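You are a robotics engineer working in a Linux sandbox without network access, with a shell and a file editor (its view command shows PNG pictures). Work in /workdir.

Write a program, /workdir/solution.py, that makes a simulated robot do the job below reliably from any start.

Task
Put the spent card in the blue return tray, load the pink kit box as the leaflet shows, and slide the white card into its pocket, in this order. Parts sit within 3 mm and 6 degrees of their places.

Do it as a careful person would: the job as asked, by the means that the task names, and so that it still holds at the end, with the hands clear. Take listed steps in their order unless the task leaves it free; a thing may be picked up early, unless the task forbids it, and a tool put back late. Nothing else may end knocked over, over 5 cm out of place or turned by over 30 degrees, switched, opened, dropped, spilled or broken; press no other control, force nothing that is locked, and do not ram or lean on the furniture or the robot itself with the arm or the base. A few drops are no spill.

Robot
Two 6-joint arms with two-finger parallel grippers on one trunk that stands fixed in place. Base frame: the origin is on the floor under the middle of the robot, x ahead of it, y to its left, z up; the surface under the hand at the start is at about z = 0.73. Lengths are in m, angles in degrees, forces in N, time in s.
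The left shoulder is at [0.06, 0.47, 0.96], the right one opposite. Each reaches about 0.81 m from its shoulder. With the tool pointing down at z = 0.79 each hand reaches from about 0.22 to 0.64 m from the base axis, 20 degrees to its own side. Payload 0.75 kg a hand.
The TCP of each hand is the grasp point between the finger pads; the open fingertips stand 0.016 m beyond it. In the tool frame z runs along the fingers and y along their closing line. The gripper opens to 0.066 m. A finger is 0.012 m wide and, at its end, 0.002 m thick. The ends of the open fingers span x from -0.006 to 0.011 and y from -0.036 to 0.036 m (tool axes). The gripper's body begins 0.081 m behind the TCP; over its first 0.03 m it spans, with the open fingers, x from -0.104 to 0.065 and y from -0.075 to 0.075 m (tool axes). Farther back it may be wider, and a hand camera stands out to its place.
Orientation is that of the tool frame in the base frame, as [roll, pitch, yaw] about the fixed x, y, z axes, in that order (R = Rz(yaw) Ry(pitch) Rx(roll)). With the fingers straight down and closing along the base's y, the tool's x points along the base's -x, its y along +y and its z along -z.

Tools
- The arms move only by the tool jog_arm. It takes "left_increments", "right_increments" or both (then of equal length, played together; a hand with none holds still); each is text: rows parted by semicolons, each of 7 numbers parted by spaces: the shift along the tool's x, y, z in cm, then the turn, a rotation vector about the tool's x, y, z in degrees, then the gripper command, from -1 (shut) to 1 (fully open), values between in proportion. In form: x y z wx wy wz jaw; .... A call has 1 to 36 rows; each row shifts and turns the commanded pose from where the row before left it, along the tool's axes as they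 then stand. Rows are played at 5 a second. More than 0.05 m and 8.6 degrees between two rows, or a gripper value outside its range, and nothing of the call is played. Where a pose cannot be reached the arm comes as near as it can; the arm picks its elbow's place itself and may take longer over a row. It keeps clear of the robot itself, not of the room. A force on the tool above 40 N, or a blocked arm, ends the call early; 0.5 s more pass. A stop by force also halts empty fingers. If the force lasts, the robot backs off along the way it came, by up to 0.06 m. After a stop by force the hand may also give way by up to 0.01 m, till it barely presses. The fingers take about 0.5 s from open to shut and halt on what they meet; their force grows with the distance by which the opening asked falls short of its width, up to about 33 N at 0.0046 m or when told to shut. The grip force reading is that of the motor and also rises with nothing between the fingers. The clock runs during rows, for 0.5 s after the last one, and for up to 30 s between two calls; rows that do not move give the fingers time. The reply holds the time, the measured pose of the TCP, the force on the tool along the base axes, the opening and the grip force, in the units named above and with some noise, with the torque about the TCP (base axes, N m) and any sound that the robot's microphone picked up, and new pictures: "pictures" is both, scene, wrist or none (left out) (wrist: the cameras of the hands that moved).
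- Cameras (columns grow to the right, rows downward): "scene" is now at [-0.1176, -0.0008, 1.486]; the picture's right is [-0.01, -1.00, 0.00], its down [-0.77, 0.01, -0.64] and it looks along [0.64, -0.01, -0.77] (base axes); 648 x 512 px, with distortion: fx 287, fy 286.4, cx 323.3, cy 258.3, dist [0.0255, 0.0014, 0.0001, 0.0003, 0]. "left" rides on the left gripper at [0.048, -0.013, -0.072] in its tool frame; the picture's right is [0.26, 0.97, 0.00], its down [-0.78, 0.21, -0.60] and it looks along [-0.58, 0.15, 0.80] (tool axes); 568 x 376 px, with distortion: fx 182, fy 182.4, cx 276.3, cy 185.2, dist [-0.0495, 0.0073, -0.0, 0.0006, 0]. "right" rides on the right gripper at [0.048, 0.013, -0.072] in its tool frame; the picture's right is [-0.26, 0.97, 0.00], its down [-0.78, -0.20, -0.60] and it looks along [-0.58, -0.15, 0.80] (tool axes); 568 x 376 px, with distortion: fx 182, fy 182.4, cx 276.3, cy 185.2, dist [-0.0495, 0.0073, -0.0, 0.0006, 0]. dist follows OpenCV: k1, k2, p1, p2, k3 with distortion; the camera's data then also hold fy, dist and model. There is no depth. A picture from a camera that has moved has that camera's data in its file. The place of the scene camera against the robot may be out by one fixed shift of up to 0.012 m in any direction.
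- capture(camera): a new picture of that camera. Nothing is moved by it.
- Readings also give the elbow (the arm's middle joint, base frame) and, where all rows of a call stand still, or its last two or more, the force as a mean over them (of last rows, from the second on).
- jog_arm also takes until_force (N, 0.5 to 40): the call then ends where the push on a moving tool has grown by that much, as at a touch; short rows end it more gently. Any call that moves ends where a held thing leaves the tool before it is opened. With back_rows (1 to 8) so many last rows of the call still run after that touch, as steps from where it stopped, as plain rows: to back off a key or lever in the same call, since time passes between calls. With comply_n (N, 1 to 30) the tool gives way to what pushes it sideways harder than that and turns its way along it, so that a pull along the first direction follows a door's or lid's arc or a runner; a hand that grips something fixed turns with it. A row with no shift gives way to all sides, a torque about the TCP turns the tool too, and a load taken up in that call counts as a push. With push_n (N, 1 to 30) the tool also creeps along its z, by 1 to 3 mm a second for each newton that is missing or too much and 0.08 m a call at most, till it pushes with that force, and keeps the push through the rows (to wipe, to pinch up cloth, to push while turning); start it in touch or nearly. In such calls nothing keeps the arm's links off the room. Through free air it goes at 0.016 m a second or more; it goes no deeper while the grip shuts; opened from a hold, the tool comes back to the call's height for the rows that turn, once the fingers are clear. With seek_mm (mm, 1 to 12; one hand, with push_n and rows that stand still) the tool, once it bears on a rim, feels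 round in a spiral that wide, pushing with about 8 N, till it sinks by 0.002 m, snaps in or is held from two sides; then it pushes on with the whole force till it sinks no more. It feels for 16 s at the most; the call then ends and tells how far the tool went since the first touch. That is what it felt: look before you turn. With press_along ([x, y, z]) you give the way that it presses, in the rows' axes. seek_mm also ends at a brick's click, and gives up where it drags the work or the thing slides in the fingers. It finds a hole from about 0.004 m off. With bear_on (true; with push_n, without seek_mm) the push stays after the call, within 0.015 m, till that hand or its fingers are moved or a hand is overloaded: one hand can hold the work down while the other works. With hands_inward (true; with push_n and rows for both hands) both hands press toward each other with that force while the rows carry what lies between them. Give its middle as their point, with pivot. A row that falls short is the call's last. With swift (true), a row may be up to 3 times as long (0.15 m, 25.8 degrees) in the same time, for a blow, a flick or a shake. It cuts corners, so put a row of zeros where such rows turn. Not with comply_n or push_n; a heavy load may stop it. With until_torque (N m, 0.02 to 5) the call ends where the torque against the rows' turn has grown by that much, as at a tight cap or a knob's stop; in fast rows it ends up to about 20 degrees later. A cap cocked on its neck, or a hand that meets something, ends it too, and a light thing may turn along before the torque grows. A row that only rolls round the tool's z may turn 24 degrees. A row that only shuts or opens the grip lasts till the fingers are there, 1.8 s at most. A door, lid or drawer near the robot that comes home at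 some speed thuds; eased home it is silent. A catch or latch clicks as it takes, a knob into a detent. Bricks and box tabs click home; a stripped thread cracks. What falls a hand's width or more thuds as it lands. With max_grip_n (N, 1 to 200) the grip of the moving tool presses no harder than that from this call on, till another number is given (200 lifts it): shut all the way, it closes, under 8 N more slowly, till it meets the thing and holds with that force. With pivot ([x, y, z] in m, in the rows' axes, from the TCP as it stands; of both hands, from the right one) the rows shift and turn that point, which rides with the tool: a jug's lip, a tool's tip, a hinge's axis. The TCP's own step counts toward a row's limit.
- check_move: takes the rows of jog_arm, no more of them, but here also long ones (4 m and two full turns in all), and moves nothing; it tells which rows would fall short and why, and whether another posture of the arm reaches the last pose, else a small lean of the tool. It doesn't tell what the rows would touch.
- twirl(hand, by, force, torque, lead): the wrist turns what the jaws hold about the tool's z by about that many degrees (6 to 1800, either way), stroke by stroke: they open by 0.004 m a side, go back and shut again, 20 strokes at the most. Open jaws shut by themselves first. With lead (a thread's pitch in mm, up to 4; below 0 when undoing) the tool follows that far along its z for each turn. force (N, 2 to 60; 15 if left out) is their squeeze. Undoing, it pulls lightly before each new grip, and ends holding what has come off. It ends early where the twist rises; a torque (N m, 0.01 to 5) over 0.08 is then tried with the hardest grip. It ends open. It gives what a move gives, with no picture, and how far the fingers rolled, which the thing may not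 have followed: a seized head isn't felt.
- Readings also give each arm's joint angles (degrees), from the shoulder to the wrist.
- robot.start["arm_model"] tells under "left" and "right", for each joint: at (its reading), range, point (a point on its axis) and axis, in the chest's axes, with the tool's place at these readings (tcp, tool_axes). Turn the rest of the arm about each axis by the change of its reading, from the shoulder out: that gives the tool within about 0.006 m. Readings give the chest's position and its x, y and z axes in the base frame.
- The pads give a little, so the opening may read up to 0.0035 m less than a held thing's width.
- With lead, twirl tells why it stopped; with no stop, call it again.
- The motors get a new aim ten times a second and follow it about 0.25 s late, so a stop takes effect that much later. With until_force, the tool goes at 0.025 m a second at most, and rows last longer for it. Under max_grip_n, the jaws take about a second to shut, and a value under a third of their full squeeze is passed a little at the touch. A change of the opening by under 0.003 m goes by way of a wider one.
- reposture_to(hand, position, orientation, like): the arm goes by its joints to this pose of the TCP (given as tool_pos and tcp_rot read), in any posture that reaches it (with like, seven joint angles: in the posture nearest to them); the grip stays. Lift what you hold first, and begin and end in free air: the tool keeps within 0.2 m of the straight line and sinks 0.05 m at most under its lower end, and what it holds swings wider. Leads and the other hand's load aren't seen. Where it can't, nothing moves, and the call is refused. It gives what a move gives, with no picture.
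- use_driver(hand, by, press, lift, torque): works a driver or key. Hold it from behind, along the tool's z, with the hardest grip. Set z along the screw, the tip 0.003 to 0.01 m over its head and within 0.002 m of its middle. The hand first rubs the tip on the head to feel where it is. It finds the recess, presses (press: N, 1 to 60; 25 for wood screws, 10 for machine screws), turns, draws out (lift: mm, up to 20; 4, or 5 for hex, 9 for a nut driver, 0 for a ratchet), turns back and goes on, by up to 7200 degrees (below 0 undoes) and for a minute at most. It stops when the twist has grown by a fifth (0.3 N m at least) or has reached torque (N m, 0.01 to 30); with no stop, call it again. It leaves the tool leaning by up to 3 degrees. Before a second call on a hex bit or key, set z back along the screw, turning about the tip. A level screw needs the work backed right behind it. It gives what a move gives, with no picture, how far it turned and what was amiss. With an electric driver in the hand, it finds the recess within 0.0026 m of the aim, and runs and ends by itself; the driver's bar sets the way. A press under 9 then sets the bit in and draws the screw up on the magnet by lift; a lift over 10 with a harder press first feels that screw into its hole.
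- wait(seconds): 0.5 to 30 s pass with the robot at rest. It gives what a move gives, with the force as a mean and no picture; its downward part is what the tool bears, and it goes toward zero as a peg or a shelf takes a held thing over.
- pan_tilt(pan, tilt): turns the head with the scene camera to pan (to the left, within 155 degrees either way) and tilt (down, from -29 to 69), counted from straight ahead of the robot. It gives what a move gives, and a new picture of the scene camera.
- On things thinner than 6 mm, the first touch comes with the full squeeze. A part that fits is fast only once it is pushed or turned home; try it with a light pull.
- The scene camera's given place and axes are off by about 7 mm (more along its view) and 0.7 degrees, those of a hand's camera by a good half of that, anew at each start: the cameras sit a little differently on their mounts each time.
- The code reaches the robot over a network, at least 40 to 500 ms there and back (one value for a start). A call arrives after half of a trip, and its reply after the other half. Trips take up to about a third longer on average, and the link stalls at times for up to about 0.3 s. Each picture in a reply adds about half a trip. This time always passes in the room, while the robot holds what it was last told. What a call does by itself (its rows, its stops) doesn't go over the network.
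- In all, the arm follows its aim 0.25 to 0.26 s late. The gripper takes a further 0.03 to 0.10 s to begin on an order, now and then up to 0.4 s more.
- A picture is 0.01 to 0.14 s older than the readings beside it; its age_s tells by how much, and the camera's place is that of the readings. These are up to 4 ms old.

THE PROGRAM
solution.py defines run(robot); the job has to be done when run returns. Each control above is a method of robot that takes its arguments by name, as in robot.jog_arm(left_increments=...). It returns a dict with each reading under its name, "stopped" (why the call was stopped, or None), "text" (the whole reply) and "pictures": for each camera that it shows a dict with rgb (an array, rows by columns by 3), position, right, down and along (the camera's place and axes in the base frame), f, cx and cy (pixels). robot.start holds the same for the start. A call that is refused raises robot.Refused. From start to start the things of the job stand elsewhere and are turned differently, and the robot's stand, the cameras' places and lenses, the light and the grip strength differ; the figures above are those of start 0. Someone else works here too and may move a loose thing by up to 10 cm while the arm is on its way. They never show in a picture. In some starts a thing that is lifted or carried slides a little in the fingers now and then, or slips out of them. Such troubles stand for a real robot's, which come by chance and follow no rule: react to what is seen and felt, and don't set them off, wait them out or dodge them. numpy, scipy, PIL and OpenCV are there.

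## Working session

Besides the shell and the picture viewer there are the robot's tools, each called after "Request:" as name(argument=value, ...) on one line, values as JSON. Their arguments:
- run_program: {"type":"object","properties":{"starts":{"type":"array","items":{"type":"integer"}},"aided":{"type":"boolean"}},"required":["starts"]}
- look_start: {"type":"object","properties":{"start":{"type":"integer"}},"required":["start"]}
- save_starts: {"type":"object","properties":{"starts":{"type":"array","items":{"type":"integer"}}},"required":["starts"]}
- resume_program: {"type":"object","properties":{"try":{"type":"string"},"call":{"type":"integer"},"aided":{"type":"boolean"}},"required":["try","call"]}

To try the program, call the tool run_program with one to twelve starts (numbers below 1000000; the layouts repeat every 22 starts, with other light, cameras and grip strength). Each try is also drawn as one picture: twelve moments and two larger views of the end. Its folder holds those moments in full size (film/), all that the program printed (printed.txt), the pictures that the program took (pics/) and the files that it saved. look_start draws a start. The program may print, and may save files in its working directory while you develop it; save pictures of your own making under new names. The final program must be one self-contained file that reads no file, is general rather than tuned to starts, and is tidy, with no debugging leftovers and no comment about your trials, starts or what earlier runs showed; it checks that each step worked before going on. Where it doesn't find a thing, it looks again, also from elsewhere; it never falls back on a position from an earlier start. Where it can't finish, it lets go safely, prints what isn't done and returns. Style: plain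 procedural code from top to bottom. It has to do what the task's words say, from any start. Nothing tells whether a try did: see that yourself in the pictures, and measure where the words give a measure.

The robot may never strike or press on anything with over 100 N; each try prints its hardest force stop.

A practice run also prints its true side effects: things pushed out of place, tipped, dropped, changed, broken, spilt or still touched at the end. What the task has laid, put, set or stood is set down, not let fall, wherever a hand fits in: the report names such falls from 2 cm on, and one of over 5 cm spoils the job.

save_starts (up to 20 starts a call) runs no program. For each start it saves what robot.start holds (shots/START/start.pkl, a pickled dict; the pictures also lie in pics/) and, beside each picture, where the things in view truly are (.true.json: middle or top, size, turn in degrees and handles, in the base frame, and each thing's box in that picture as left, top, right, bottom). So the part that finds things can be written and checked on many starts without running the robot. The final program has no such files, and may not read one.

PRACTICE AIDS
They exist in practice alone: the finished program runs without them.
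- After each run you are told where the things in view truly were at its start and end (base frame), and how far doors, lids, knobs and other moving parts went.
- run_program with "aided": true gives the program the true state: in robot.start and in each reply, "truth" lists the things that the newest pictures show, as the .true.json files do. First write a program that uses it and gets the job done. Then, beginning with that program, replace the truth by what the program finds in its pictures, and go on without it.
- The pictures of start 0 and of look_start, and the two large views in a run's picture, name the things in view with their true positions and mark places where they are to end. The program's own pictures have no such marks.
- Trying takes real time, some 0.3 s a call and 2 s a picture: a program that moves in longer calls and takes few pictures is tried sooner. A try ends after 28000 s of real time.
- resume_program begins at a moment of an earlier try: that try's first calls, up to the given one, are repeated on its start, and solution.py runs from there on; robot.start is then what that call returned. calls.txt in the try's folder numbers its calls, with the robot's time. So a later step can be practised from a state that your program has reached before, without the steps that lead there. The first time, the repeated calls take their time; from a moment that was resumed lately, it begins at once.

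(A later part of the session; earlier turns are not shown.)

```bash
cd /workdir && ls -la . src dev && wc -l src/* && cat build.sh && cat src/10_base.py
```

```text
.:
total 116
drwxr-xr-x 10 agent agent  4096 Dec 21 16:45 .
drwxr-xr-x 22 root  root   4096 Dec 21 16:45 ..
drwxr-xr-x  2 agent agent  4096 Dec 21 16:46 __pycache__
-rwxr-xr-x  1 agent agent   318 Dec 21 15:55 build.sh
drwxr-xr-x  2 agent agent  4096 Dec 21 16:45 dev
-rw-r--r--  1 agent agent   449 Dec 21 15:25 montage.py
drwxr-xr-x  2 agent agent  4096 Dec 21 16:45 pics
-rwxr-xr-x  1 agent agent   228 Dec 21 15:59 pr.sh
drwxr-xr-x 12 agent agent  4096 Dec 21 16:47 runs
drwxr-xr-x 26 agent agent  4096 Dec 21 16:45 shots
-rw-r--r--  1 agent agent 59491 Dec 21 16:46 solution.py
drwxr-xr-x  2 agent agent  4096 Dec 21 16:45 src
drwxr-xr-x  3 agent agent  4096 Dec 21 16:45 start0
drwxr-xr-x  2 agent agent  4096 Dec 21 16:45 tmp

dev:
total 96
drwxr-xr-x  2 agent agent 4096 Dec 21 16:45 .
drwxr-xr-x 10 agent agent 4096 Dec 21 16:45 ..
-rw-r--r--  1 agent agent 1848 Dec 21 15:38 ba.py
-rw-r--r--  1 agent agent  899 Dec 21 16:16 cmds.py
-rw-r--r--  1 agent agent 1634 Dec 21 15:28 e1.py
-rw-r--r--  1 agent agent 1332 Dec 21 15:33 e2.py
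-rw-r--r--  1 agent agent  600 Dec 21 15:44 e3.py
-rw-r--r--  1 agent agent 3009 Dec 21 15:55 e4.py
-rw-r--r--  1 agent agent 1832 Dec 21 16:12 e5.py
-rw-r--r--  1 agent agent  730 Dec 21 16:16 e6.py
-rw-r--r--  1 agent agent 5900 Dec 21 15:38 edge.py
-rw-r--r--  1 agent agent 1951 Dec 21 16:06 feas.py
-rw-r--r--  1 agent agent 3607 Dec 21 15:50 fing.py
-rw-r--r--  1 agent agent 2006 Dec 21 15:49 grip.py
-rw-r--r--  1 agent agent 1939 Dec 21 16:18 harness.py
-rw-r--r--  1 agent agent 1861 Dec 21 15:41 kfit.py
-rw-r--r--  1 agent agent 1544 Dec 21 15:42 kfit2.py
-rw-r--r--  1 agent agent 3539 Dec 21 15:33 kin.py
-rw-r--r--  1 agent agent  916 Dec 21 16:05 layouts.py
-rw-r--r--  1 agent agent 2943 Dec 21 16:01 off.py
-rw-r--r--  1 agent agent  671 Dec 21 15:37 show.py
-rw-r--r--  1 agent agent  859 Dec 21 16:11 t1.py
-rw-r--r--  1 agent agent 1662 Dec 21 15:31 vis.py

src:
total 72
drwxr-xr-x  2 agent agent  4096 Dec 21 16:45 .
drwxr-xr-x 10 agent agent  4096 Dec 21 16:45 ..
-rw-r--r--  1 agent agent  7632 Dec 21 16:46 10_base.py
-rw-r--r--  1 agent agent 17944 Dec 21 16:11 20_edges.py
-rw-r--r--  1 agent agent 14656 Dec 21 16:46 30_motion.py
-rw-r--r--  1 agent agent  6583 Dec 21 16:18 40_find.py
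-rw-r--r--  1 agent agent  5183 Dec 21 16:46 50_grasps.py
-rw-r--r--  1 agent agent  3782 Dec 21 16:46 60_steps.py
  226 src/10_base.py
  350 src/20_edges.py
  333 src/30_motion.py
  117 src/40_find.py
  118 src/50_grasps.py
   84 src/60_steps.py
 1228 total
#!/bin/bash
# build.sh            -> final program;  build.sh dev [experiment] -> with logging harness
cd /workdir
if [ "$1" = dev ]; then cat src/*.py $2 dev/harness.py | sed 's/#DBG //' > solution.py; else cat src/*.py | grep -v '#DBG ' > solution.py; fi
python3 -m py_compile solution.py && wc -l solution.py; date
"""Swap the card of the kit box and load the box as its leaflet shows.

Places are 4 x 4 poses in the box's frame: the origin is on the table under the middle of the box,
x points away from the robot, y to the left, z up. Both arms are calibrated against the box with
their own cameras, and every later picture of the box refines that.
"""
import itertools

import cv2
import numpy as np
from scipy.ndimage import gaussian_filter1d
from scipy.sparse.csgraph import dijkstra

DEG = np.pi / 180
HANDS = ("right", "left")
SIDE = {"left": 1, "right": -1}
OTHER = {"left": "right", "right": "left"}

# The arms.
UPPER_ARM = np.array([0.05955, 0, 0.3])
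FOREARM, HAND, REACH = 0.3, 0.1997, 0.603
JOINT_LOW = np.array([-130, -80, 12, -168, 8, -170]) * DEG
JOINT_HIGH = np.array([130, 69.5, 165, 168, 122, 170]) * DEG
OPEN = 0.066
PAD = np.array([0.003, 0, 0.008])

# The box.
RIM, FOAM, NEST_FLOOR = 0.187, 0.1056, 0.0956
OUTER, RIM_INNER, INNER = (0.1486, 0.198), (0.1364, 0.182), (0.1328, 0.173)
SLOTS = (0.055, -0.055)
NESTS = {"pin": [(0.07, 0.11), (0, 0.11), (-0.07, 0.11)],
         "stopper": [(0.07, 0), (0, 0), (-0.07, 0)],
         "bump stop": [(0.04, -0.11), (-0.04, -0.11)]}
NEST_RADIUS = {"pin": 0.0158, "stopper": 0.0149, "bump stop": 0.0209}

world = {}
arms = {}
things = []
DICE = np.random.default_rng(0)


class Trouble(Exception):
    """A step did not work."""


# ---------------------------------------------------------------- poses and kinematics

def turn(axis, degrees):
    c, s = np.cos(degrees * DEG), np.sin(degrees * DEG)
    rows = {"x": [[1, 0, 0], [0, c, -s], [0, s, c]], "y": [[c, 0, s], [0, 1, 0], [-s, 0, c]],
            "z": [[c, -s, 0], [s, c, 0], [0, 0, 1]]}[axis]
    out = np.eye(4)
    out[:3, :3] = rows
    return out


def shift(x, y, z):
    out = np.eye(4)
    out[:3, 3] = x, y, z
    return out


def twist(v):
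    """The pose of a shift and a rotation vector."""
    out = shift(*v[:3])
    out[:3, :3] = cv2.Rodrigues(np.array(v[3:], float))[0]
    return out


def untwist(pose):
    return np.r_[pose[:3, 3], cv2.Rodrigues(np.ascontiguousarray(pose[:3, :3]))[0].ravel()]


def inverse(pose):
    out = np.eye(4)
    out[:3, :3] = pose[:3, :3].T
    out[:3, 3] = -pose[:3, :3].T @ pose[:3, 3]
    return out


def apply(pose, points):
    return np.asarray(points, float) @ pose[:3, :3].T + pose[:3, 3]


def unit(v):
    return v / (np.linalg.norm(v, axis=-1, keepdims=True) + 1e-12)


def yaw_of(pose):
    return np.arctan2(pose[1, 0], pose[0, 0]) / DEG


def lean_of(pose):
    return np.arccos(np.clip(pose[2, 2], -1, 1)) / DEG


def pointing(heading, tilt):
    """The tool pointing down, then tilted forward along the heading."""
    return turn("z", heading) @ turn("y", 180 - tilt)


def blend(a, b, share):
    out = a @ twist(np.r_[0, 0, 0, untwist(inverse(a) @ b)[3:] * share])
    out[:3, 3] = a[:3, 3] + share * (b[:3, 3] - a[:3, 3])
    return out


def chain(hand, q, root=np.eye(4)):
    """The tool's pose and the frames of the six joints at the angles q."""
    a = np.asarray(q) / DEG
    waist = root @ shift(*arms[hand]["shoulder"]) @ turn("z", a[0])
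    upper = waist @ turn("y", a[1])
    elbow = upper @ shift(*UPPER_ARM) @ turn("y", a[2] - 90)
    fore = elbow @ shift(FOREARM, 0, 0) @ turn("x", a[3])
    wrist = fore @ turn("y", a[4])
    roll = wrist @ turn("x", a[5])
    return roll @ shift(HAND, 0, 0) @ turn("y", 90), (waist, upper, elbow, fore, wrist, roll)


def joint_twists(frames, about):
    """How each joint shifts the point `about` and turns it, as columns."""
    axes = np.array([f[:3, k] for f, k in zip(frames, (2, 1, 1, 0, 1, 0))])
    return np.vstack([np.cross(axes, about - np.array([f[:3, 3] for f in frames])).T, axes.T])


def solve_joints(hand, pose):
    """The joint angles of a tool pose in the robot's frame, or None beyond the arm's reach."""
    w = pose[:3, 3] - HAND * pose[:3, 2] - arms[hand]["shoulder"]
    upper, crook = np.linalg.norm(UPPER_ARM), np.arctan2(UPPER_ARM[0], UPPER_ARM[2])
    cos_bend = (w @ w - upper ** 2 - FOREARM ** 2) / (2 * upper * FOREARM)
    if abs(cos_bend) > 1:
        return None
    bend = np.arccos(cos_bend)
    waist = np.arctan2(w[1], w[0])
    lift = (np.arctan2(np.hypot(w[0], w[1]), w[2]) - crook
            - np.arctan2(FOREARM * np.sin(bend), upper + FOREARM * cos_bend))
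    m = turn("y", 90 - (lift + bend + crook) / DEG) @ turn("z", -waist / DEG) @ pose @ turn("y", -90)
    return np.array([waist, lift, bend + crook, np.arctan2(m[1, 0], -m[2, 0]),
                     np.arccos(np.clip(m[0, 0], -1, 1)), np.arctan2(m[0, 1], m[0, 2])])


def root_of(hand):
    return shift(*arms[hand]["cal"][:3]) @ world["base"]


def joint_errors(hand, q):
    cal = arms[hand]["cal"]
    return cal[3:9] + cal[9:15] * np.sin(q) + cal[15:21] * np.cos(q)


def true_chain(hand, q):
    return chain(hand, q + joint_errors(hand, q), root_of(hand))


def tool_of(hand):
    return true_chain(hand, arms[hand]["q"])[0]


def mount_of(hand):
    return twist(arms[hand]["cal"][21:]) @ arms[hand]["mount"]


def joints_for(hand, pose):
    """The joint readings at which the tool truly is at the pose, or None if there are none."""
    true = solve_joints(hand, inverse(root_of(hand)) @ pose)
    if true is None:
        return None
    q = true - joint_errors(hand, true - joint_errors(hand, true))
    return q if (q > JOINT_LOW).all() and (q < JOINT_HIGH).all() else None


def within_reach(hand, pose, reach=REACH):
    """The pose, drawn in toward the shoulder if the arm is too short for it."""
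    w = pose[:3, 3] - HAND * pose[:3, 2] - apply(root_of(hand), arms[hand]["shoulder"])
    excess = np.hypot(w[0], w[1]) - np.sqrt(max(reach ** 2 - w[2] ** 2, 0))
    return shift(*(-max(excess, 0) * unit(w[:2])), 0) @ pose


def heading_to(hand, point):
    w = np.asarray(point[:2]) - apply(root_of(hand), arms[hand]["shoulder"])[:2]
    return np.arctan2(w[1], w[0]) / DEG


# ---------------------------------------------------------------- readings

def read_pose(reply, hand):
    roll, pitch, yaw = reply[hand + "_tcp_rot"]
    return shift(*reply[hand + "_tool_pos"]) @ turn("z", yaw) @ turn("y", pitch) @ turn("x", roll)


def note(reply):
    """Keep a reply's readings. The tool's position is read finer than the joints, so it refines them."""
    for hand in HANDS:
        if hand + "_joint angles" not in reply:
            continue
        q = np.array(reply[hand + "_joint angles"])[[0, 1, 3, 4, 5, 6]] * DEG
        q[[0, 3, 5]] *= -SIDE[hand]
        tool, frames = chain(hand, q)
        jac = joint_twists(frames, tool[:3, 3])[:3]
        miss = np.array(reply[hand + "_tool_pos"]) - tool[:3, 3]
        arms[hand]["q"] = q + jac.T @ np.linalg.solve(jac @ jac.T + 0.03 * np.eye(3), miss)
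        arms[hand]["width"] = reply[hand + "_grip_width"]
    return reply


def camera_pose(picture):
    u, _, v = np.linalg.svd(np.column_stack([picture["right"], picture["down"], picture["along"]]))
    out = shift(*picture["position"])
    out[:3, :3] = u @ v
    return out


def begin(robot):
    start = robot.start
    world.clear()
    world.update(robot=robot, base=np.eye(4))
    things.clear()
    for hand in HANDS:
        pose = read_pose(start, hand)
        picture = robot.capture(camera=hand)["pictures"][hand]
        arms[hand] = dict(shoulder=np.array([0.06, 0.47 * SIDE[hand], 0.96]), command=pose, jaw=1.0,
                          mount=inverse(pose) @ camera_pose(picture), cal=np.zeros(27), sights=[], held=None,
                          lag=np.array([[-0.1, -0.2, -0.6, -0.15, 0.3, -0.15], [0.1, 2.1, -0.1, 0.15, 0.55, 0.15]]) * DEG)
    note(start)
```

```bash
cd /workdir && cat src/20_edges.py
```

```text
# ---------------------------------------------------------------- fitting edge models to pictures

# An edge sample is a row: point, direction, outward normal, kind.
PINK, SLOT, NEST, DARK, BLUE, YELLOW, ANY = range(7)


def segment(a, b, outward, kind, count=None):
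    a, b = np.array(a, float), np.array(b, float)
    count = count or max(2, round(np.linalg.norm(b - a) / 0.005))
    share = (np.arange(count)[:, None] + 0.5) / count
    return np.hstack([a + share * (b - a), np.tile([*unit(b - a), *outward, kind], (count, 1))])


def ring(radius, z, kind, count=28, hexagon=False):
    """A circle, or a hexagon with its corners on the x axis and its flats at that radius."""
    angle = (np.arange(count) + 0.5) * 2 * np.pi / count
    face = (np.floor(angle / (60 * DEG)) + 0.5) * 60 * DEG if hexagon else angle
    reach, zero = radius / np.cos(angle - face), np.zeros(count)
    return np.column_stack([reach * np.cos(angle), reach * np.sin(angle), zero + z, -np.sin(face), np.cos(face),
                            zero, np.cos(face), np.sin(face), zero, zero + kind])


def project(view, points):
    """Pixels of points given in the camera's frame."""
    depth = np.maximum(points[..., 2], 1e-3)
    x, y = points[..., 0] / depth, points[..., 1] / depth
    k1, k2, p1, p2, k3 = view["dist"]
    r = np.minimum(x * x + y * y, 9)
    s = 1 + r * (k1 + r * (k2 + r * k3))
    return np.stack([view["cx"] + view["f"] * (x * s + 2 * p1 * x * y + p2 * (r + 2 * x * x)),
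                     view["cy"] + view["fy"] * (y * s + p1 * (r + 2 * y * y) + 2 * p2 * x * y)], -1)


def pixels(view, points):
    return project(view, apply(inverse(view["pose"]), points))


def on_level(view, uv, z):
    """Where the rays through these pixels meet the level z."""
    matrix = np.array([[view["f"], 0, view["cx"]], [0, view["fy"], view["cy"]], [0, 0, 1]])
    flat = cv2.undistortPoints(np.array(uv, float).reshape(-1, 1, 2), matrix, np.array(view["dist"], float))
    rays = np.column_stack([flat.reshape(-1, 2), np.ones(len(flat))]) @ view["pose"][:3, :3].T
    eye = view["pose"][:3, 3]
    return eye + rays * ((z - eye[2]) / np.minimum(rays[:, 2], -1e-3))[:, None]


def look_up(image, uv):
    uv = uv.astype(np.float32)
    return cv2.remap(image, uv[..., 0], uv[..., 1], cv2.INTER_LINEAR)


def blank(view, mask, points):
    """Blank the outline of a convex solid, given in the camera's frame, in a mask."""
    points = points[points[:, 2] > 0.004]
    if len(points) > 2:
        hull = cv2.convexHull(np.clip(project(view, points), -5000, 5000).round().astype(np.int32))
        cv2.fillConvexPoly(mask, hull, 0)
        cv2.polylines(mask, [hull], True, 0, 2)


def edge_strength(kind, colours, line_width):
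    """How well each place along the search lines looks like an edge of that kind."""
    red, green, blue = colours.transpose(2, 0, 1)
    light = colours.mean(2) + 12
    tint = np.ptp(colours, axis=2) / light

    def inside(a, n=5):
        return np.roll(a, n, 1)

    def outside(a, n=6):
        return np.roll(a, -n, 1)

    def rise(a):
        return gaussian_filter1d(a, 1.6, axis=1, order=1)

    if kind == PINK:
        pink = np.minimum(red - green, 2 * (blue - green) + (red - green) / 4) / light
        plain = (outside(pink) < 0.15) & (outside(tint) < 0.45) & (outside(light) > 37)
        return -rise(red - green) / inside(light) * (inside(pink) > 0.3) * plain / 0.04
    if kind == SLOT:
        half = np.clip(np.round(line_width), 1, 14).astype(int)[:, None]
        at, row, last = np.arange(light.shape[1]), np.arange(len(light))[:, None], light.shape[1] - 1
        total = np.cumsum(light, 1)
        a, b = np.clip(at - half, 1, last), np.clip(at + half, 0, last)
        middle = (total[row, b] - total[row, a - 1]) / (b - a + 1)
        a, b = np.clip(at - half - 3, 0, last), np.clip(at + half + 3, 0, last)
        banks = (light[row, a] + light[row, b]) / 2
        even = (np.abs(light[row, a] - light[row, b]) < 0.4 * banks) & (tint[row, a] < 0.45) & (tint[row, b] < 0.45)
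        return (1 - middle / banks) * even / 0.18
    if kind == NEST:
        return rise(light) / outside(light, 4) * (outside(tint, 4) < 0.45) * (inside(tint, 4) < 0.55) / 0.012
    if kind == DARK:
        return rise(light) / (inside(light) + 8) * (inside(light, 9) < 125) / 0.05
    if kind == BLUE:
        return -rise(blue - red) / inside(light) * (inside(blue - red) > 0.4 * inside(light)) / 0.04
    if kind == YELLOW:
        return -rise(green - blue) / inside(light) * (inside(green - blue) > 0.25 * inside(light)) / 0.025
    return np.sqrt((rise(colours) ** 2).mean(2)) / (inside(light, 3) + outside(light, 3)) * 2 / 0.015


def drawn(view, pose, edges):
    """The edge samples that fall in the picture, with their pixels, outward normals and pixels per metre across."""
    relative = inverse(view["pose"]) @ pose
    points = apply(relative, edges[:, :3])
    uv = project(view, points)
    along = project(view, apply(relative, edges[:, :3] + 1e-4 * edges[:, 3:6])) - uv
    out = project(view, apply(relative, edges[:, :3] + 1e-4 * edges[:, 6:9])) - uv
    normal = unit(along[:, ::-1] * [1, -1])
    scale = (normal * out).sum(1) * 1e4
    normal *= np.sign(scale)[:, None]
    seen = (points[:, 2] > 0.02) & (np.hypot(points[:, 0], points[:, 1]) < 2.3 * points[:, 2])
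    if seen.any():
        seen &= look_up(view["free"], np.stack([uv - 2 * normal, uv + 2 * normal], 1)).min(1) > 0.99
    return edges[seen], uv[seen], normal[seen], np.abs(scale[seen])


def find_edges(view, pose, edges, reach):
    """Search across each visible edge sample. Gives those found, where, their normals, and how many were visible."""
    edges, uv, normal, scale = drawn(view, pose, edges)
    if not len(edges):
        return edges, uv, normal, 0
    steps = np.arange(-np.ceil(reach) - 8, np.ceil(reach) + 8.1, 0.5)
    lines = uv[:, None] + steps[:, None] * normal[:, None]
    colours = sum(look_up(view["image"], lines + k * normal[:, None, ::-1] * [1, -1]) for k in (-1, 0, 1)) / 3
    free = look_up(view["free"], lines) > 0.99
    strength = np.zeros(free.shape)
    for kind in np.unique(edges[:, 9]):
        rows = edges[:, 9] == kind
        strength[rows] = edge_strength(kind, colours[rows], scale[rows] * 0.005)
    strength = np.maximum(strength, 0) * (free & np.roll(free, 3, 1) & np.roll(free, -3, 1))
    before, after = np.roll(strength, 1, 1), np.roll(strength, -1, 1)
    peaks = (strength > 1) & (strength >= before) & (strength >= after) & (np.abs(steps) <= reach)
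    merit = peaks * np.sqrt(strength) * (1 - 0.5 * (steps / reach) ** 2)
    best, row = merit.argmax(1), np.arange(len(edges))
    a, b, c = before[row, best], strength[row, best], after[row, best]
    offset = steps[best] + 0.25 * (a - c) / np.minimum(a - 2 * b + c, -1e-6)
    found = merit[row, best] > 0
    return edges[found], (uv + offset[:, None] * normal)[found], normal[found], len(edges)


def fit(views, model, guess, spread, reaches, start=None):
    """Fit a model's edges to pictures, from a guess with this spread (columns of shifts and turns in its own axes).

    model(eye, reach) gives the edges seen from a point of its own frame.
    Gives the pose, what the pictures tell of it (an information matrix), and the number and share of edges that fit.
    """
    pose, prior = guess if start is None else start, np.linalg.inv(spread @ spread.T)
    for reach in reaches:
        matches = [find_edges(v, pose, model(apply(inverse(pose), v["pose"][:3, 3]), reach), reach) for v in views]
        width = max(reach * 0.45, 1.0)
        for _ in range(3):
            misses, slopes = [], []
            for view, (edges, uv, normal, _) in zip(views, matches):
                relative = inverse(view["pose"]) @ pose
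                points = apply(relative, edges[:, :3])
                nudged = project(view, points + 1e-5 * np.vstack([np.zeros(3), relative[:3, :3].T])[:, None])
                across = ((nudged - uv) * normal).sum(2)
                slope = (across[1:] - across[0]).T * 1e5
                misses.append(across[0])
                slopes.append(np.hstack([slope, np.cross(edges[:, :3], slope)]))
            miss, slope = np.concatenate(misses), np.vstack(slopes)
            weight = 1 / (1 + (miss / width) ** 2) ** 2 / width ** 2
            info = slope.T @ (slope * weight[:, None])
            pull = slope.T @ (weight * miss) + prior @ untwist(inverse(guess) @ pose)
            pose = pose @ twist(-np.linalg.solve(info + prior, pull))
    good = int((np.abs(miss) < 0.9).sum())
    return dict(pose=pose, info=info, good=good, share=good / max(sum(m[3] for m in matches), 1))


def spread_of(mm, degrees, frame=np.eye(4)):
    """A spread along and about the axes of a frame, which is given in the model's own frame."""
    axes = frame[:3, :3]
    carried = np.block([[axes, np.cross(frame[:3, 3], axes.T).T], [np.zeros((3, 3)), axes]])
    return carried * np.r_[np.broadcast_to(mm, 3) * 1e-3, np.broadcast_to(degrees, 3) * DEG]


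def box_edges(eye, reach):
    """The edges of the rim and the insert that show from this point."""
    edges = []
    for s in (1, -1):
        if s * eye[0] < OUTER[0] - 0.005 and eye[2] > RIM:
            edges.append(segment((s * OUTER[0], -0.18, RIM), (s * OUTER[0], 0.18, RIM), (s, 0, 1), PINK))
        if s * eye[1] < OUTER[1] - 0.005 and eye[2] > RIM:
            edges.append(segment((-0.13, s * OUTER[1], RIM), (0.13, s * OUTER[1], RIM), (0, s, 1), PINK))
        if (s * eye[0] - RIM_INNER[0]) * np.sign(eye[2] - RIM) > 0.005:
            edges.append(segment((s * RIM_INNER[0], -0.17, RIM), (s * RIM_INNER[0], 0.17, RIM), (-s, 0, 1), PINK))
        if s * eye[0] < INNER[0] - 0.02:
            edges.append(segment((s * INNER[0], -0.165, FOAM), (s * INNER[0], 0.165, FOAM), (-s, 0, 0), PINK))
        if s * eye[1] < INNER[1] - 0.005:
            edges.append(segment((-0.125, s * INNER[1], FOAM), (0.125, s * INNER[1], FOAM), (0, -s, 0), PINK))
    edges += [segment((-0.125, y, FOAM), (0.125, y, FOAM), (0, 1, 0), SLOT) for y in SLOTS]
    if reach < 5:
        for kind, places in NESTS.items():
            rim = ring(NEST_RADIUS[kind], FOAM, NEST, 24, kind == "stopper")
            edges += [rim + np.r_[place, np.zeros(8)] for place in places]
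    edges = np.vstack(edges)
    rays = eye - edges[:, :3]
    at_rim = edges[:, :3] + rays * np.clip((RIM - edges[:, 2]) / np.maximum(rays[:, 2], 1e-6), 0, 1)[:, None]
    return edges[(edges[:, 2] > FOAM + 0.01) | (np.abs(at_rim[:, :2]) < np.array(RIM_INNER) - 0.003).all(1)]


def finger_solids(width):
    """Both fingers as convex solids in the tool's frame."""
    blade = [(8, 0, 15), (-1.5, 0, 15), (8, 2.2, 15), (-1.5, 2.2, 15), (18.2, 4, -35), (18.2, 23.2, -35),
             (-22.7, 5.3, -45), (-22.7, 23.2, -45)]
    heel = [(x, y, z) for y in (5, 23.5) for x, z in ((18.2, -35), (26, -43), (29, -50), (28, -56), (22, -62),
                                                     (20, -75), (-20, -75), (-27, -57), (-22.7, -45))]
    return [(np.array(solid) * 1e-3 + [0, width / 2, 0]) * [1, s, 1] for s in (1, -1) for solid in (blade, heel)]


def finger_edges(eye, reach):
    """The outline of the open fingers, in the tool's frame."""
    edges = []
    for s in (1, -1):
        a, b, c, o, p = (np.array([(8, -0.2, 15.1), (-1.4, -0.4, 15.3), (-22.7, 5.3, -45), (8, 2.2, 15),
                                   (18.2, 23.2, -35)]) * 1e-3 + [0, OPEN / 2, 0]) * [1, s, 1]
        edges += [segment(b, c, (-1, -s, 0), DARK, 30)[2:], segment(a, b, (0, -s, 1), DARK, 8)[1:-1],
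                  segment(o, p, (1, s, 0), DARK, 30)[1:27 if s * eye[1] < 0 else 18]]
    return np.vstack(edges)


# ---------------------------------------------------------------- looking and calibrating

CAL_SPREAD = np.r_[0.015, 0.015, 0.004, np.array([2, 1, 1, 3, 3, 4] + [0.5] * 12) * DEG, [0.004] * 3, [0.35 * DEG] * 3]


def as_view(picture, pose):
    image = picture["rgb"].astype(np.float32)
    free = np.zeros(image.shape[:2], np.float32)
    free[2:-2, 2:-2] = 1
    return dict(picture, image=image, free=free, pose=pose)


def calibrate(hand):
    """Find the arm's joint errors, its place and its camera's mount from all it has seen of box and fingers."""
    arm = arms[hand]
    for _ in range(3):
        normal, pull = np.diag(1 / CAL_SPREAD ** 2), -arm["cal"] / CAL_SPREAD ** 2
        for age, sight in enumerate(reversed(arm["sights"])):
            slope, info = np.zeros((6, 27)), sight["info"]
            if sight["q"] is None:
                camera = mount_of(hand)
                slope[:, 21:] = np.eye(6)
            else:
                tool, frames = true_chain(hand, sight["q"])
                camera, joints = tool @ mount_of(hand), joint_twists(frames, np.zeros(3))
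                slope[:3, :3] = np.eye(3)
                slope[:, 3:21] = np.hstack([joints, joints * np.sin(sight["q"]), joints * np.cos(sight["q"])])
                slope[:3, 21:24] = slope[3:, 24:] = tool[:3, :3]
                slope[:3, 24:] = np.cross(tool[:3, 3], tool[:3, :3].T).T
                play = joints @ joints.T * ((0.02 if age == 0 else 0.07) * DEG) ** 2
                info = info @ np.linalg.inv(np.eye(6) + play @ info)
            miss = untwist(sight["camera"] @ inverse(camera))
            if arm.get("settled"):
                info = info / (1 + miss @ info @ miss / 60)
            normal += slope.T @ info @ slope
            pull += slope.T @ info @ miss
        arm["cal"] = arm["cal"] + np.linalg.solve(normal, pull)


def hand_view(hand):
    """A picture from a hand's camera, with the fingers blanked."""
    picture = note(world["robot"].capture(camera=hand))["pictures"][hand]
    view = as_view(picture, tool_of(hand) @ mount_of(hand))
    for solid in finger_solids(arms[hand]["width"]):
        blank(view, view["free"], apply(inverse(mount_of(hand)), solid))
    return dict(view, hand=hand, q=arms[hand]["q"])


def sight_fingers(hand, view):
    """Find where the camera sits on the hand from the outline of the open fingers."""
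    own = as_view(view, mount_of(hand))
    starts = [np.zeros(3)] + [0.006 * s * axis for s in (1, -1) for axis in np.eye(3)]
    fits = [fit([own], finger_edges, shift(*s), spread_of(6, 0.3), (16, 11, 7, 4, 2.5, 2)) for s in starts]
    best = max(fits, key=lambda f: f["good"])
    if best["share"] > 0.6:
        arms[hand]["sights"].append(dict(q=None, camera=inverse(best["pose"]) @ own["pose"], info=best["info"]))
        calibrate(hand)
    return best["share"] > 0.6


def without(view, covers):
    """The view with these things blanked."""
    free = view["free"].copy()
    for thing in covers:
        blank(view, free, apply(inverse(view["pose"]) @ pose_of(thing), corners(size_of(thing)) * 1.1))
    return dict(view, free=free)


def fit_box(view, rough):
    """Fit the box to a picture; from several guesses if its place there is only roughly known."""
    view = without(view, [t for t in things if t["at"] != "table"])
    if not rough:
        return fit([view], box_edges, np.eye(4), spread_of(20, 4), (8, 4, 2.5, 2))
    fits = []
    for x, y in ((0, 0), (0.03, 0), (-0.03, 0), (0, 0.03), (0, -0.03)):
        fits.append(fit([view], box_edges, shift(x, y, 0), spread_of(25, 3), (34, 26, 18, 11, 7, 4, 2.5, 2)))
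        if fits[-1]["share"] > 0.72:
            break
    return max(fits, key=lambda f: f["good"])


def sight_box(hand, view, rough=False):
    """Refine the arm's calibration, and the view's pose, if the box shows in the view."""
    found = fit_box(view, rough)
    usable = found["share"] > 0.5 and found["good"] > (150 if rough else 60)
    if usable:
        arms[hand]["sights"].append(dict(q=view["q"], camera=inverse(found["pose"]) @ view["pose"], info=found["info"]))
        calibrate(hand)
        #DBG before = view["pose"]
        view["pose"] = true_chain(hand, view["q"])[0] @ mount_of(hand)
        #DBG tip = apply(inverse(mount_of(hand)), PAD); seen = apply(arms[hand]["sights"][-1]["camera"], tip); world['res'] = (found["good"], round(found["share"], 2), (apply(before, tip) - seen) * 1e3, (apply(view["pose"], tip) - seen) * 1e3)
    #DBG else: world['res'] = ('nobox', found["good"], round(found["share"], 2))
    return usable


def look(hand):
    view = hand_view(hand)
    sight_box(hand, view)
    return view


def find_box():
    """Find the box with the head's camera, which fixes the frame that all else is given in."""
    for pan, tilt in ((0, 50), (15, 45), (-15, 55)):
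        picture = note(world["robot"].pan_tilt(pan=pan, tilt=tilt))["pictures"]["scene"]
        view = as_view(picture, camera_pose(picture))
        red, green, blue = view["image"].transpose(2, 0, 1)
        pink = np.minimum(red - green, 2 * (blue - green) + (red - green) / 4) > 0.3 * (view["image"].mean(2) + 12)
        count, labels, stats, _ = cv2.connectedComponentsWithStats(cv2.erode(pink.astype(np.uint8), np.ones((2, 2))))
        if count < 2:
            continue
        rows, columns = np.nonzero(labels == 1 + stats[1:, cv2.CC_STAT_AREA].argmax())
        table = 0.73
        outline = on_level(view, np.column_stack([columns, rows]), table + RIM)
        guess = shift(np.percentile(outline[:, 0], 99.5) - OUTER[0], np.percentile(outline[:, 1], [0.5, 99.5]).mean(), table)
        fits = [fit([view], box_edges, guess @ shift(x, 0, 0) @ turn("z", yaw), spread_of(20, (1, 1, 6)), (9, 6, 4, 2.5, 2))
                for x in (0, -0.02) for yaw in (0, 8, -8)]
        found = max(fits, key=lambda f: f["good"])
        if found["share"] > 0.5:
            world["base"] = inverse(shift(*found["pose"][:2, 3], table) @ turn("z", yaw_of(found["pose"])))
            world["head"] = inverse(found["pose"]) @ view["pose"]
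            return dict(view, pose=world["head"])
    raise Trouble("the kit box is not in sight")


def head_view():
    return as_view(note(world["robot"].capture(camera="scene"))["pictures"]["scene"], world["head"])
```

```bash
cd /workdir && cat src/30_motion.py
```

```text
# ---------------------------------------------------------------- things and clearance

# A thing's own frame is at the middle of its foot. Plates are long in x and thin in y.
SIZES = {"pin": (0.03, 0.03, 0.05), "stopper": (0.031, 0.027, 0.034), "bump stop": (0.04, 0.04, 0.046),
         "divider": (0.262, 0.003, 0.096), "spent card": (0.21, 0.001, 0.074), "white card": (0.21, 0.001, 0.074),
         "tray": (0.235, 0.11, 0.045), "stand": (0.17, 0.15, 0.03)}
# The parts are stacks of round pieces: radius, foot, top. A stopper's first piece is a hexagon.
PIECES = {"pin": [(0.015, 0, 0.007), (0.01, 0.007, 0.05)], "stopper": [(0.0135, 0, 0.012), (0.0118, 0.012, 0.034)],
          "bump stop": [(0.02, 0, 0.03), (0.004, 0.03, 0.046)]}


def size_of(thing):
    return np.array(SIZES[thing["kind"]])


def pose_of(thing):
    return tool_of(thing["hand"]) @ thing["pose"] if thing["at"] == "hand" else thing["pose"]


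def corners(size):
    return np.array(list(itertools.product((-0.5, 0.5), (-0.5, 0.5), (0, 1)))) * size


def skin(low, high, step=0.012):
    """Points all over the faces of a block."""
    grid = np.array(list(itertools.product(*[np.linspace(a, b, int(np.ceil((b - a) / step)) + 1) for a, b in zip(low, high)])))
    return grid[(np.isclose(grid, low) | np.isclose(grid, high)).any(1)]


def block(low, high, pose=np.eye(4)):
    low, high = np.array(low, float), np.array(high, float)
    return inverse(pose @ shift(*(low + high) / 2)), (high - low) / 2


BODY_BLOCKS = [((-0.02, -0.074, -0.1), (0.02, 0.074, -0.08)), ((-0.03, -0.035, -0.1), (0.032, 0.035, -0.085)),
               ((-0.04, -0.02, -0.135), (0.015, 0.02, -0.1)), ((-0.11, -0.022, -0.137), (-0.04, 0.022, -0.096))]
BODY = np.vstack([skin(*b) for b in BODY_BLOCKS])
WRIST = skin((-0.025, -0.033, -0.035), (0.07, 0.033, 0.035), 0.02)
FORE = np.vstack([skin((-0.11, -0.033, -0.035), (0, 0.033, 0.03), 0.025), skin((-0.3, -0.02, -0.02), (-0.11, 0.02, 0.02), 0.04)])
LENS = np.vstack([skin((-0.009, -0.009, -0.018), (0.009, 0.009, 0), 0.009)])
FINGER = np.array([(x, y, z) for z in np.r_[0.016:-0.076:-0.0065] for x in
                   np.linspace(np.interp(-z, (-0.016, 0.055, 0.076), (-0.002, -0.027, -0.02)),
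                               np.interp(-z, (-0.016, 0.035, 0.05, 0.062, 0.076), (0.009, 0.018, 0.03, 0.023, 0.02)), 3)
                   for y in (np.interp(-z, (-0.016, 0.06), (0, 0.006)), np.interp(-z, (-0.016, 0.035), (0.002, 0.0235)))])


def stacked(blocks):
    return np.array([b[0] for b in blocks]), np.array([b[1] for b in blocks])


def box_walls():
    return [block(*b, half) for half in (np.eye(4), turn("z", 180)) for b in (
        ((INNER[0], -OUTER[1], 0), (OUTER[0], OUTER[1], RIM)), ((-OUTER[0], RIM_INNER[1], 0), (OUTER[0], OUTER[1], RIM)),
        ((-OUTER[0], INNER[1], 0), (OUTER[0], OUTER[1], RIM - 0.012)))]


def fixtures():
    """The table, the box on its track, the leaflet behind it and the robot's own plate, as blocks."""
    return box_walls() + [
        block((-1, -2, -1), (1, 2, 0)), block((-0.195, -0.215, 0), (0.2, 0.215, 0.042)),
        block((-0.17, -0.205, 0), (0.17, 0.205, 0.07)), block((-0.14, -0.19, 0), (0.14, 0.19, FOAM)),
        block((-0.16, -0.114, 0.133), (-0.148, 0.114, 0.182)), block((0.19, -0.23, 0), (0.5, 0.23, 0.6)),
        block((-1, -1, 0), (0.17, 1, 0.86), world["base"])]


def blocks_of(thing, pose):
    x, y, z = size_of(thing) * (0.5, 0.5, 1)
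    if thing["kind"] == "tray":
        return [block(*b, pose @ half) for half in (np.eye(4), turn("z", 180))
                for b in (((x - 0.006, -y, 0), (x, y, z)), ((-x, y - 0.006, 0), (x, y, z)))]
    if thing["kind"] in NESTS:
        return [block((-0.9 * r, -0.9 * r, low), (0.9 * r, 0.9 * r, high), pose) for r, low, high in PIECES[thing["kind"]]]
    return [block((-x, -y, 0), (x, y, z), pose)]


def arm_blocks(hand):
    tool, frames = true_chain(hand, arms[hand]["q"])
    return [block(*b, tool) for b in BODY_BLOCKS] + [
        block((-0.03, -0.057, -0.08), (0.065, 0.057, 0.016), tool), block(WRIST.min(0), WRIST.max(0), frames[4]),
        block(FORE.min(0), FORE.max(0), frames[3])]


def obstacles(hand, but=()):
    """All that an arm and what it holds must keep clear of; with no hand named, all but the arms."""
    blocks = fixtures() + (arm_blocks(OTHER[hand]) if hand else [])
    for thing in things:
        if not (hand and thing is arms[hand]["held"]) and not any(thing is t for t in but):
            blocks += blocks_of(thing, pose_of(thing))
    return stacked(blocks)


def distance(points, blocks):
    """The least distance between points and blocks, up to 0.06 m; below zero where they overlap."""
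    frames, halves = blocks
    middle = (points.min(0) + points.max(0)) / 2
    away = np.maximum(np.abs(frames[:, :3, :3] @ middle + frames[:, :3, 3]) - halves, 0)
    near = np.linalg.norm(away, axis=1) < np.linalg.norm(points.max(0) - middle) + 0.06
    if not near.any():
        return 0.06
    gap = np.abs(frames[near, :3, :3] @ points.T + frames[near, :3, 3:]) - halves[near, :, None]
    deepest = gap.max(1).min()
    return deepest if deepest < 0 else min(np.sqrt(np.square(np.maximum(gap, 0)).sum(1).min()), 0.06)


def clearance(hand, q, width, blocks, load=None):
    """How near the arm comes to the blocks at these joint readings; load are points that ride with the tool."""
    if q is None:
        return -1.0
    tool, frames = true_chain(hand, q)
    finger = FINGER + [0, width / 2, 0]
    groups = [apply(tool, np.vstack([finger, finger * [1, -1, 1]])),
              apply(tool, np.vstack([BODY, apply(mount_of(hand), LENS)])),
              np.vstack([apply(frames[4], WRIST), apply(frames[3], FORE)])]
    least = 0.06
    for points in groups + ([] if load is None else [apply(tool, load)]):
        least = min(least, distance(points, blocks))
        if least < 0:
            break
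    return least


def load_of(hand):
    held = arms[hand]["held"]
    if held is None:
        return None
    x, y, z = size_of(held) * (0.5, 0.5, 1)
    return apply(held["pose"], skin((-x, -y, 0), (x, y, z)))


# ---------------------------------------------------------------- moving

def play(hand, commands, rest=0):
    """Send the arm through these joint commands."""
    arm, rows = arms[hand], []
    pose = arm["command"]
    for q in commands:
        goal = chain(hand, q)[0]
        step = untwist(inverse(pose) @ goal)
        count = int(max(np.linalg.norm(step[:3]) / 0.045, np.linalg.norm(step[3:]) / (8 * DEG))) + 1
        for k in range(count):
            after = blend(pose, goal, 1 / (count - k))
            rows.append(untwist(inverse(pose) @ after) * np.repeat([100, 1 / DEG], 3))
            pose = after
    rows += [np.zeros(6)] * rest
    for k in range(0, len(rows), 36):
        text = "; ".join(" ".join(f"{v:.5f}" for v in (*row, arm["jaw"])) for row in rows[k:k + 36])
        reply = note(world["robot"].jog_arm(**{hand + "_increments": text}))
        if reply["stopped"]:
            arm["command"] = read_pose(reply, hand)
            raise Trouble(f"the {hand} arm stopped: {reply['stopped']}")
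    arm["command"] = pose


def commanded(hand):
    q = solve_joints(hand, arms[hand]["command"])
    return arms[hand]["q"] if q is None else q


def lag_scale(q):
    """The shoulder's friction grows with the arm's reach."""
    reach = UPPER_ARM[0] * np.cos(q[1]) + UPPER_ARM[2] * np.sin(q[1]) + FOREARM * np.sin(q[1] + q[2])
    return np.array([1, max(reach / 0.5, 0.4), 1, 1, 1, 1])


def follow(hand, path, rest=0, free=True):
    """Go through these joint readings. Friction makes each joint trail its command, so the command leads by as much.

    A move through free air also tells how far the joints trail.
    """
    arm = arms[hand]
    command, last, commands, way = commanded(hand), arm["q"], [], np.zeros(6)
    for q in path:
        moving = np.abs(q - last) > 0.07 * DEG
        way = np.where(moving, np.sign(q - last), way)
        command = np.where(moving, q - np.where(way > 0, *arm["lag"]) * lag_scale(q), command)
        command[2] = max(command[2], JOINT_LOW[2] - DEG)
        last = np.where(moving, q, last)
        commands.append(command)
    play(hand, commands, rest)
    if free:
        surprise = np.clip(arm["q"] - last, -DEG, DEG) * (way != 0) / lag_scale(arm["q"])
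        shares = np.full((2, 6), 0.55)
        shares[:, 1] = (0.6, 0) if way[1] > 0 else (0, 0.7)
        arm["lag"] = arm["lag"] + shares * surprise


def straight(hand, start, goal, step):
    """The joint readings along a straight line of the tool, or None if it leaves the arm's range."""
    move = untwist(inverse(start) @ goal)
    count = int(max(np.linalg.norm(move[:3]) / step, np.linalg.norm(move[3:]) / (step * 200 * DEG))) + 1
    path = [joints_for(hand, within_reach(hand, blend(start, goal, (k + 1) / count), REACH + 0.002)) for k in range(count)]
    return None if any(q is None for q in path) else path


def glide(hand, goal, step=0.008, rest=1, free=True):
    """Move the tool along a straight line, by so much a row."""
    path = straight(hand, tool_of(hand), goal, step)
    if path is None:
        raise Trouble(f"the {hand} arm does not reach")
    follow(hand, path, rest, free)


def settle(hand, goal, tolerance=0.001, point=PAD, tries=4):
    """Correct the pose till these points of the tool are within the tolerance of where they should be."""
    for attempt in range(tries + 1):
        miss = (apply(tool_of(hand), point) - apply(goal, point)) * [1, 1, 0.3]
        #DBG dbg('    settle', miss.ravel() * 1e3)
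        if np.linalg.norm(miss, axis=-1).max() < tolerance:
            return True
        if attempt < tries:
            glide(hand, goal, rest=int(np.abs(miss).max() > 0.003))
    return False


def span(a, b):
    """Roughly how far the hand's parts move between two postures."""
    return np.linalg.norm((b - a) * (0.65, 0.65, 0.5, 0.2, 0.22, 0.16), axis=-1)


def sweep(a, b, step=0.04):
    count = int(span(a, b) / step) + 1
    return [a + (b - a) * (k + 1) / count for k in range(count)]


def ways_out(hand, pose):
    """Postures a little way back and up from a pose."""
    found = []
    for back, up in itertools.product((0, 0.03, 0.07), (0, 0.015, 0.04, 0.08, 0.13, 0.2)):
        q = joints_for(hand, within_reach(hand, shift(0, 0, up) @ pose @ shift(0, 0, -back), REACH - 0.002))
        if q is not None and q[4] > 14 * DEG and back + up:
            found.append(q)
    return found


def route(hand, end, blocks, margin):
    """The shortest way to a posture through a roadmap, with this margin wherever the two ends leave room for it."""
    arm = arms[hand]
    load, width = load_of(hand), max(arm["width"], (arm["jaw"] + 1) / 2 * OPEN)
    ends = np.array([arm["q"], end])
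    room = np.array([clearance(hand, q, width, blocks, load) for q in ends])

    def spare(q):
        gap = clearance(hand, q, width, blocks, load)
        return gap if gap >= min(margin, *(room * 0.7 - 0.001 - 0.3 * np.maximum(-room, 0) + 0.1 * span(ends, q))) else None

    def walk(a, b):
        if any(spare(a + (b - a) * share) is None for share in (0.5, 0.25, 0.75)):
            return None
        share, path, length = 0, [a], span(a, b) + 1e-9
        while share < 1:
            gap = spare(path[-1])
            if gap is None:
                return None
            share = min(share + np.clip(min(gap, 0.015 + span(ends, path[-1]).min() / 2), 0.01, 0.045) / length, 1)
            path.append(a + (b - a) * share)
        return path[1:]

    shares = DICE.random((70, 1)) + DICE.normal(size=(70, 6)) * 0.25
    aloft = ends[0] + np.clip(shares, 0, 1) * (ends[1] - ends[0]) + DICE.normal(size=(70, 6)) * 10 * DEG
    aloft[:, 1] -= DICE.random(70) * 55 * DEG
    aloft[:, 2] += DICE.random(70) * 35 * DEG
    nodes = ways_out(hand, tool_of(hand)) + ways_out(hand, true_chain(hand, end)[0]) + list(np.clip(aloft, JOINT_LOW + 10 * DEG, JOINT_HIGH - 5 * DEG))
    nodes = np.array(list(ends) + [q for q in nodes if spare(q) is not None])
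    cost, legs = span(nodes[:, None], nodes) + 0.01, {}
    for _ in range(600):
        after = dijkstra(cost, indices=1, return_predecessors=True)[1]
        if after[0] < 0:
            break
        a, path = 0, []
        while a != 1:
            b = after[a]
            if (a, b) not in legs:
                legs[a, b] = walk(nodes[a], nodes[b])
            if legs[a, b] is None:
                cost[a, b] = cost[b, a] = np.inf
                break
            a, path = b, path + legs[a, b]
        else:
            return path
    return None


def travel(hand, goal, but=()):
    """Go to a pose by a way that keeps well clear of everything."""
    end = joints_for(hand, goal)
    if end is None:
        raise Trouble(f"the {hand} arm does not reach")
    for margin in (0.028, 0.018, 0.01):
        path = route(hand, end, obstacles(hand, but), margin)
        if path is not None:
            return follow(hand, path, rest=2)
    raise Trouble(f"the {hand} arm finds no clear way")


def grip(hand, width, rest=4):
    """Open or shut the fingers to this width."""
    arms[hand]["jaw"] = float(np.clip(2 * width / OPEN - 1, -1, 1))
    play(hand, [], rest)


def home_pose(hand):
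    return world["base"] @ shift(0.33, 0.5 * SIDE[hand], 1.08) @ pointing(0, 0)


def go_home(hand):
    if np.linalg.norm(tool_of(hand)[:3, 3] - home_pose(hand)[:3, 3]) > 0.03:
        travel(hand, home_pose(hand))


def get_ready():
    """Clear the head's view, find the box, and calibrate both arms on it."""
    for hand in HANDS:
        follow(hand, sweep(arms[hand]["q"], joints_for(hand, home_pose(hand))), rest=1)
    find_box()
    for hand in HANDS:
        s, seen, fingers = SIDE[hand], 0, 0
        for x, y, z, swing, tilt, roll in ((-0.1, 0.08, 0.29, 0, 0, 0), (-0.12, 0.12, 0.28, 0, -12, 50),
                                           (-0.16, 0.02, 0.28, -35, 22, -25), (-0.05, 0.08, 0.27, 35, 25, 20),
                                           (-0.02, 0.03, 0.26, 0, 40, 0), (-0.1, 0.16, 0.27, 10, 5, -45)):
            pose = shift(x, s * y, z) @ pointing(heading_to(hand, (x, s * y)) + s * swing, tilt) @ turn("z", s * roll)
            travel(hand, within_reach(hand, pose, 0.59))
            view = hand_view(hand)
            if fingers < 2:
                fingers += sight_fingers(hand, view)
                view["pose"] = tool_of(hand) @ mount_of(hand)
            seen += sight_box(hand, view, rough=seen < 3)
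        if seen < 4 or not fingers:
            raise Trouble(f"the {hand} camera does not make out the box")
        arms[hand]["settled"] = True
        calibrate(hand)
        go_home(hand)
```

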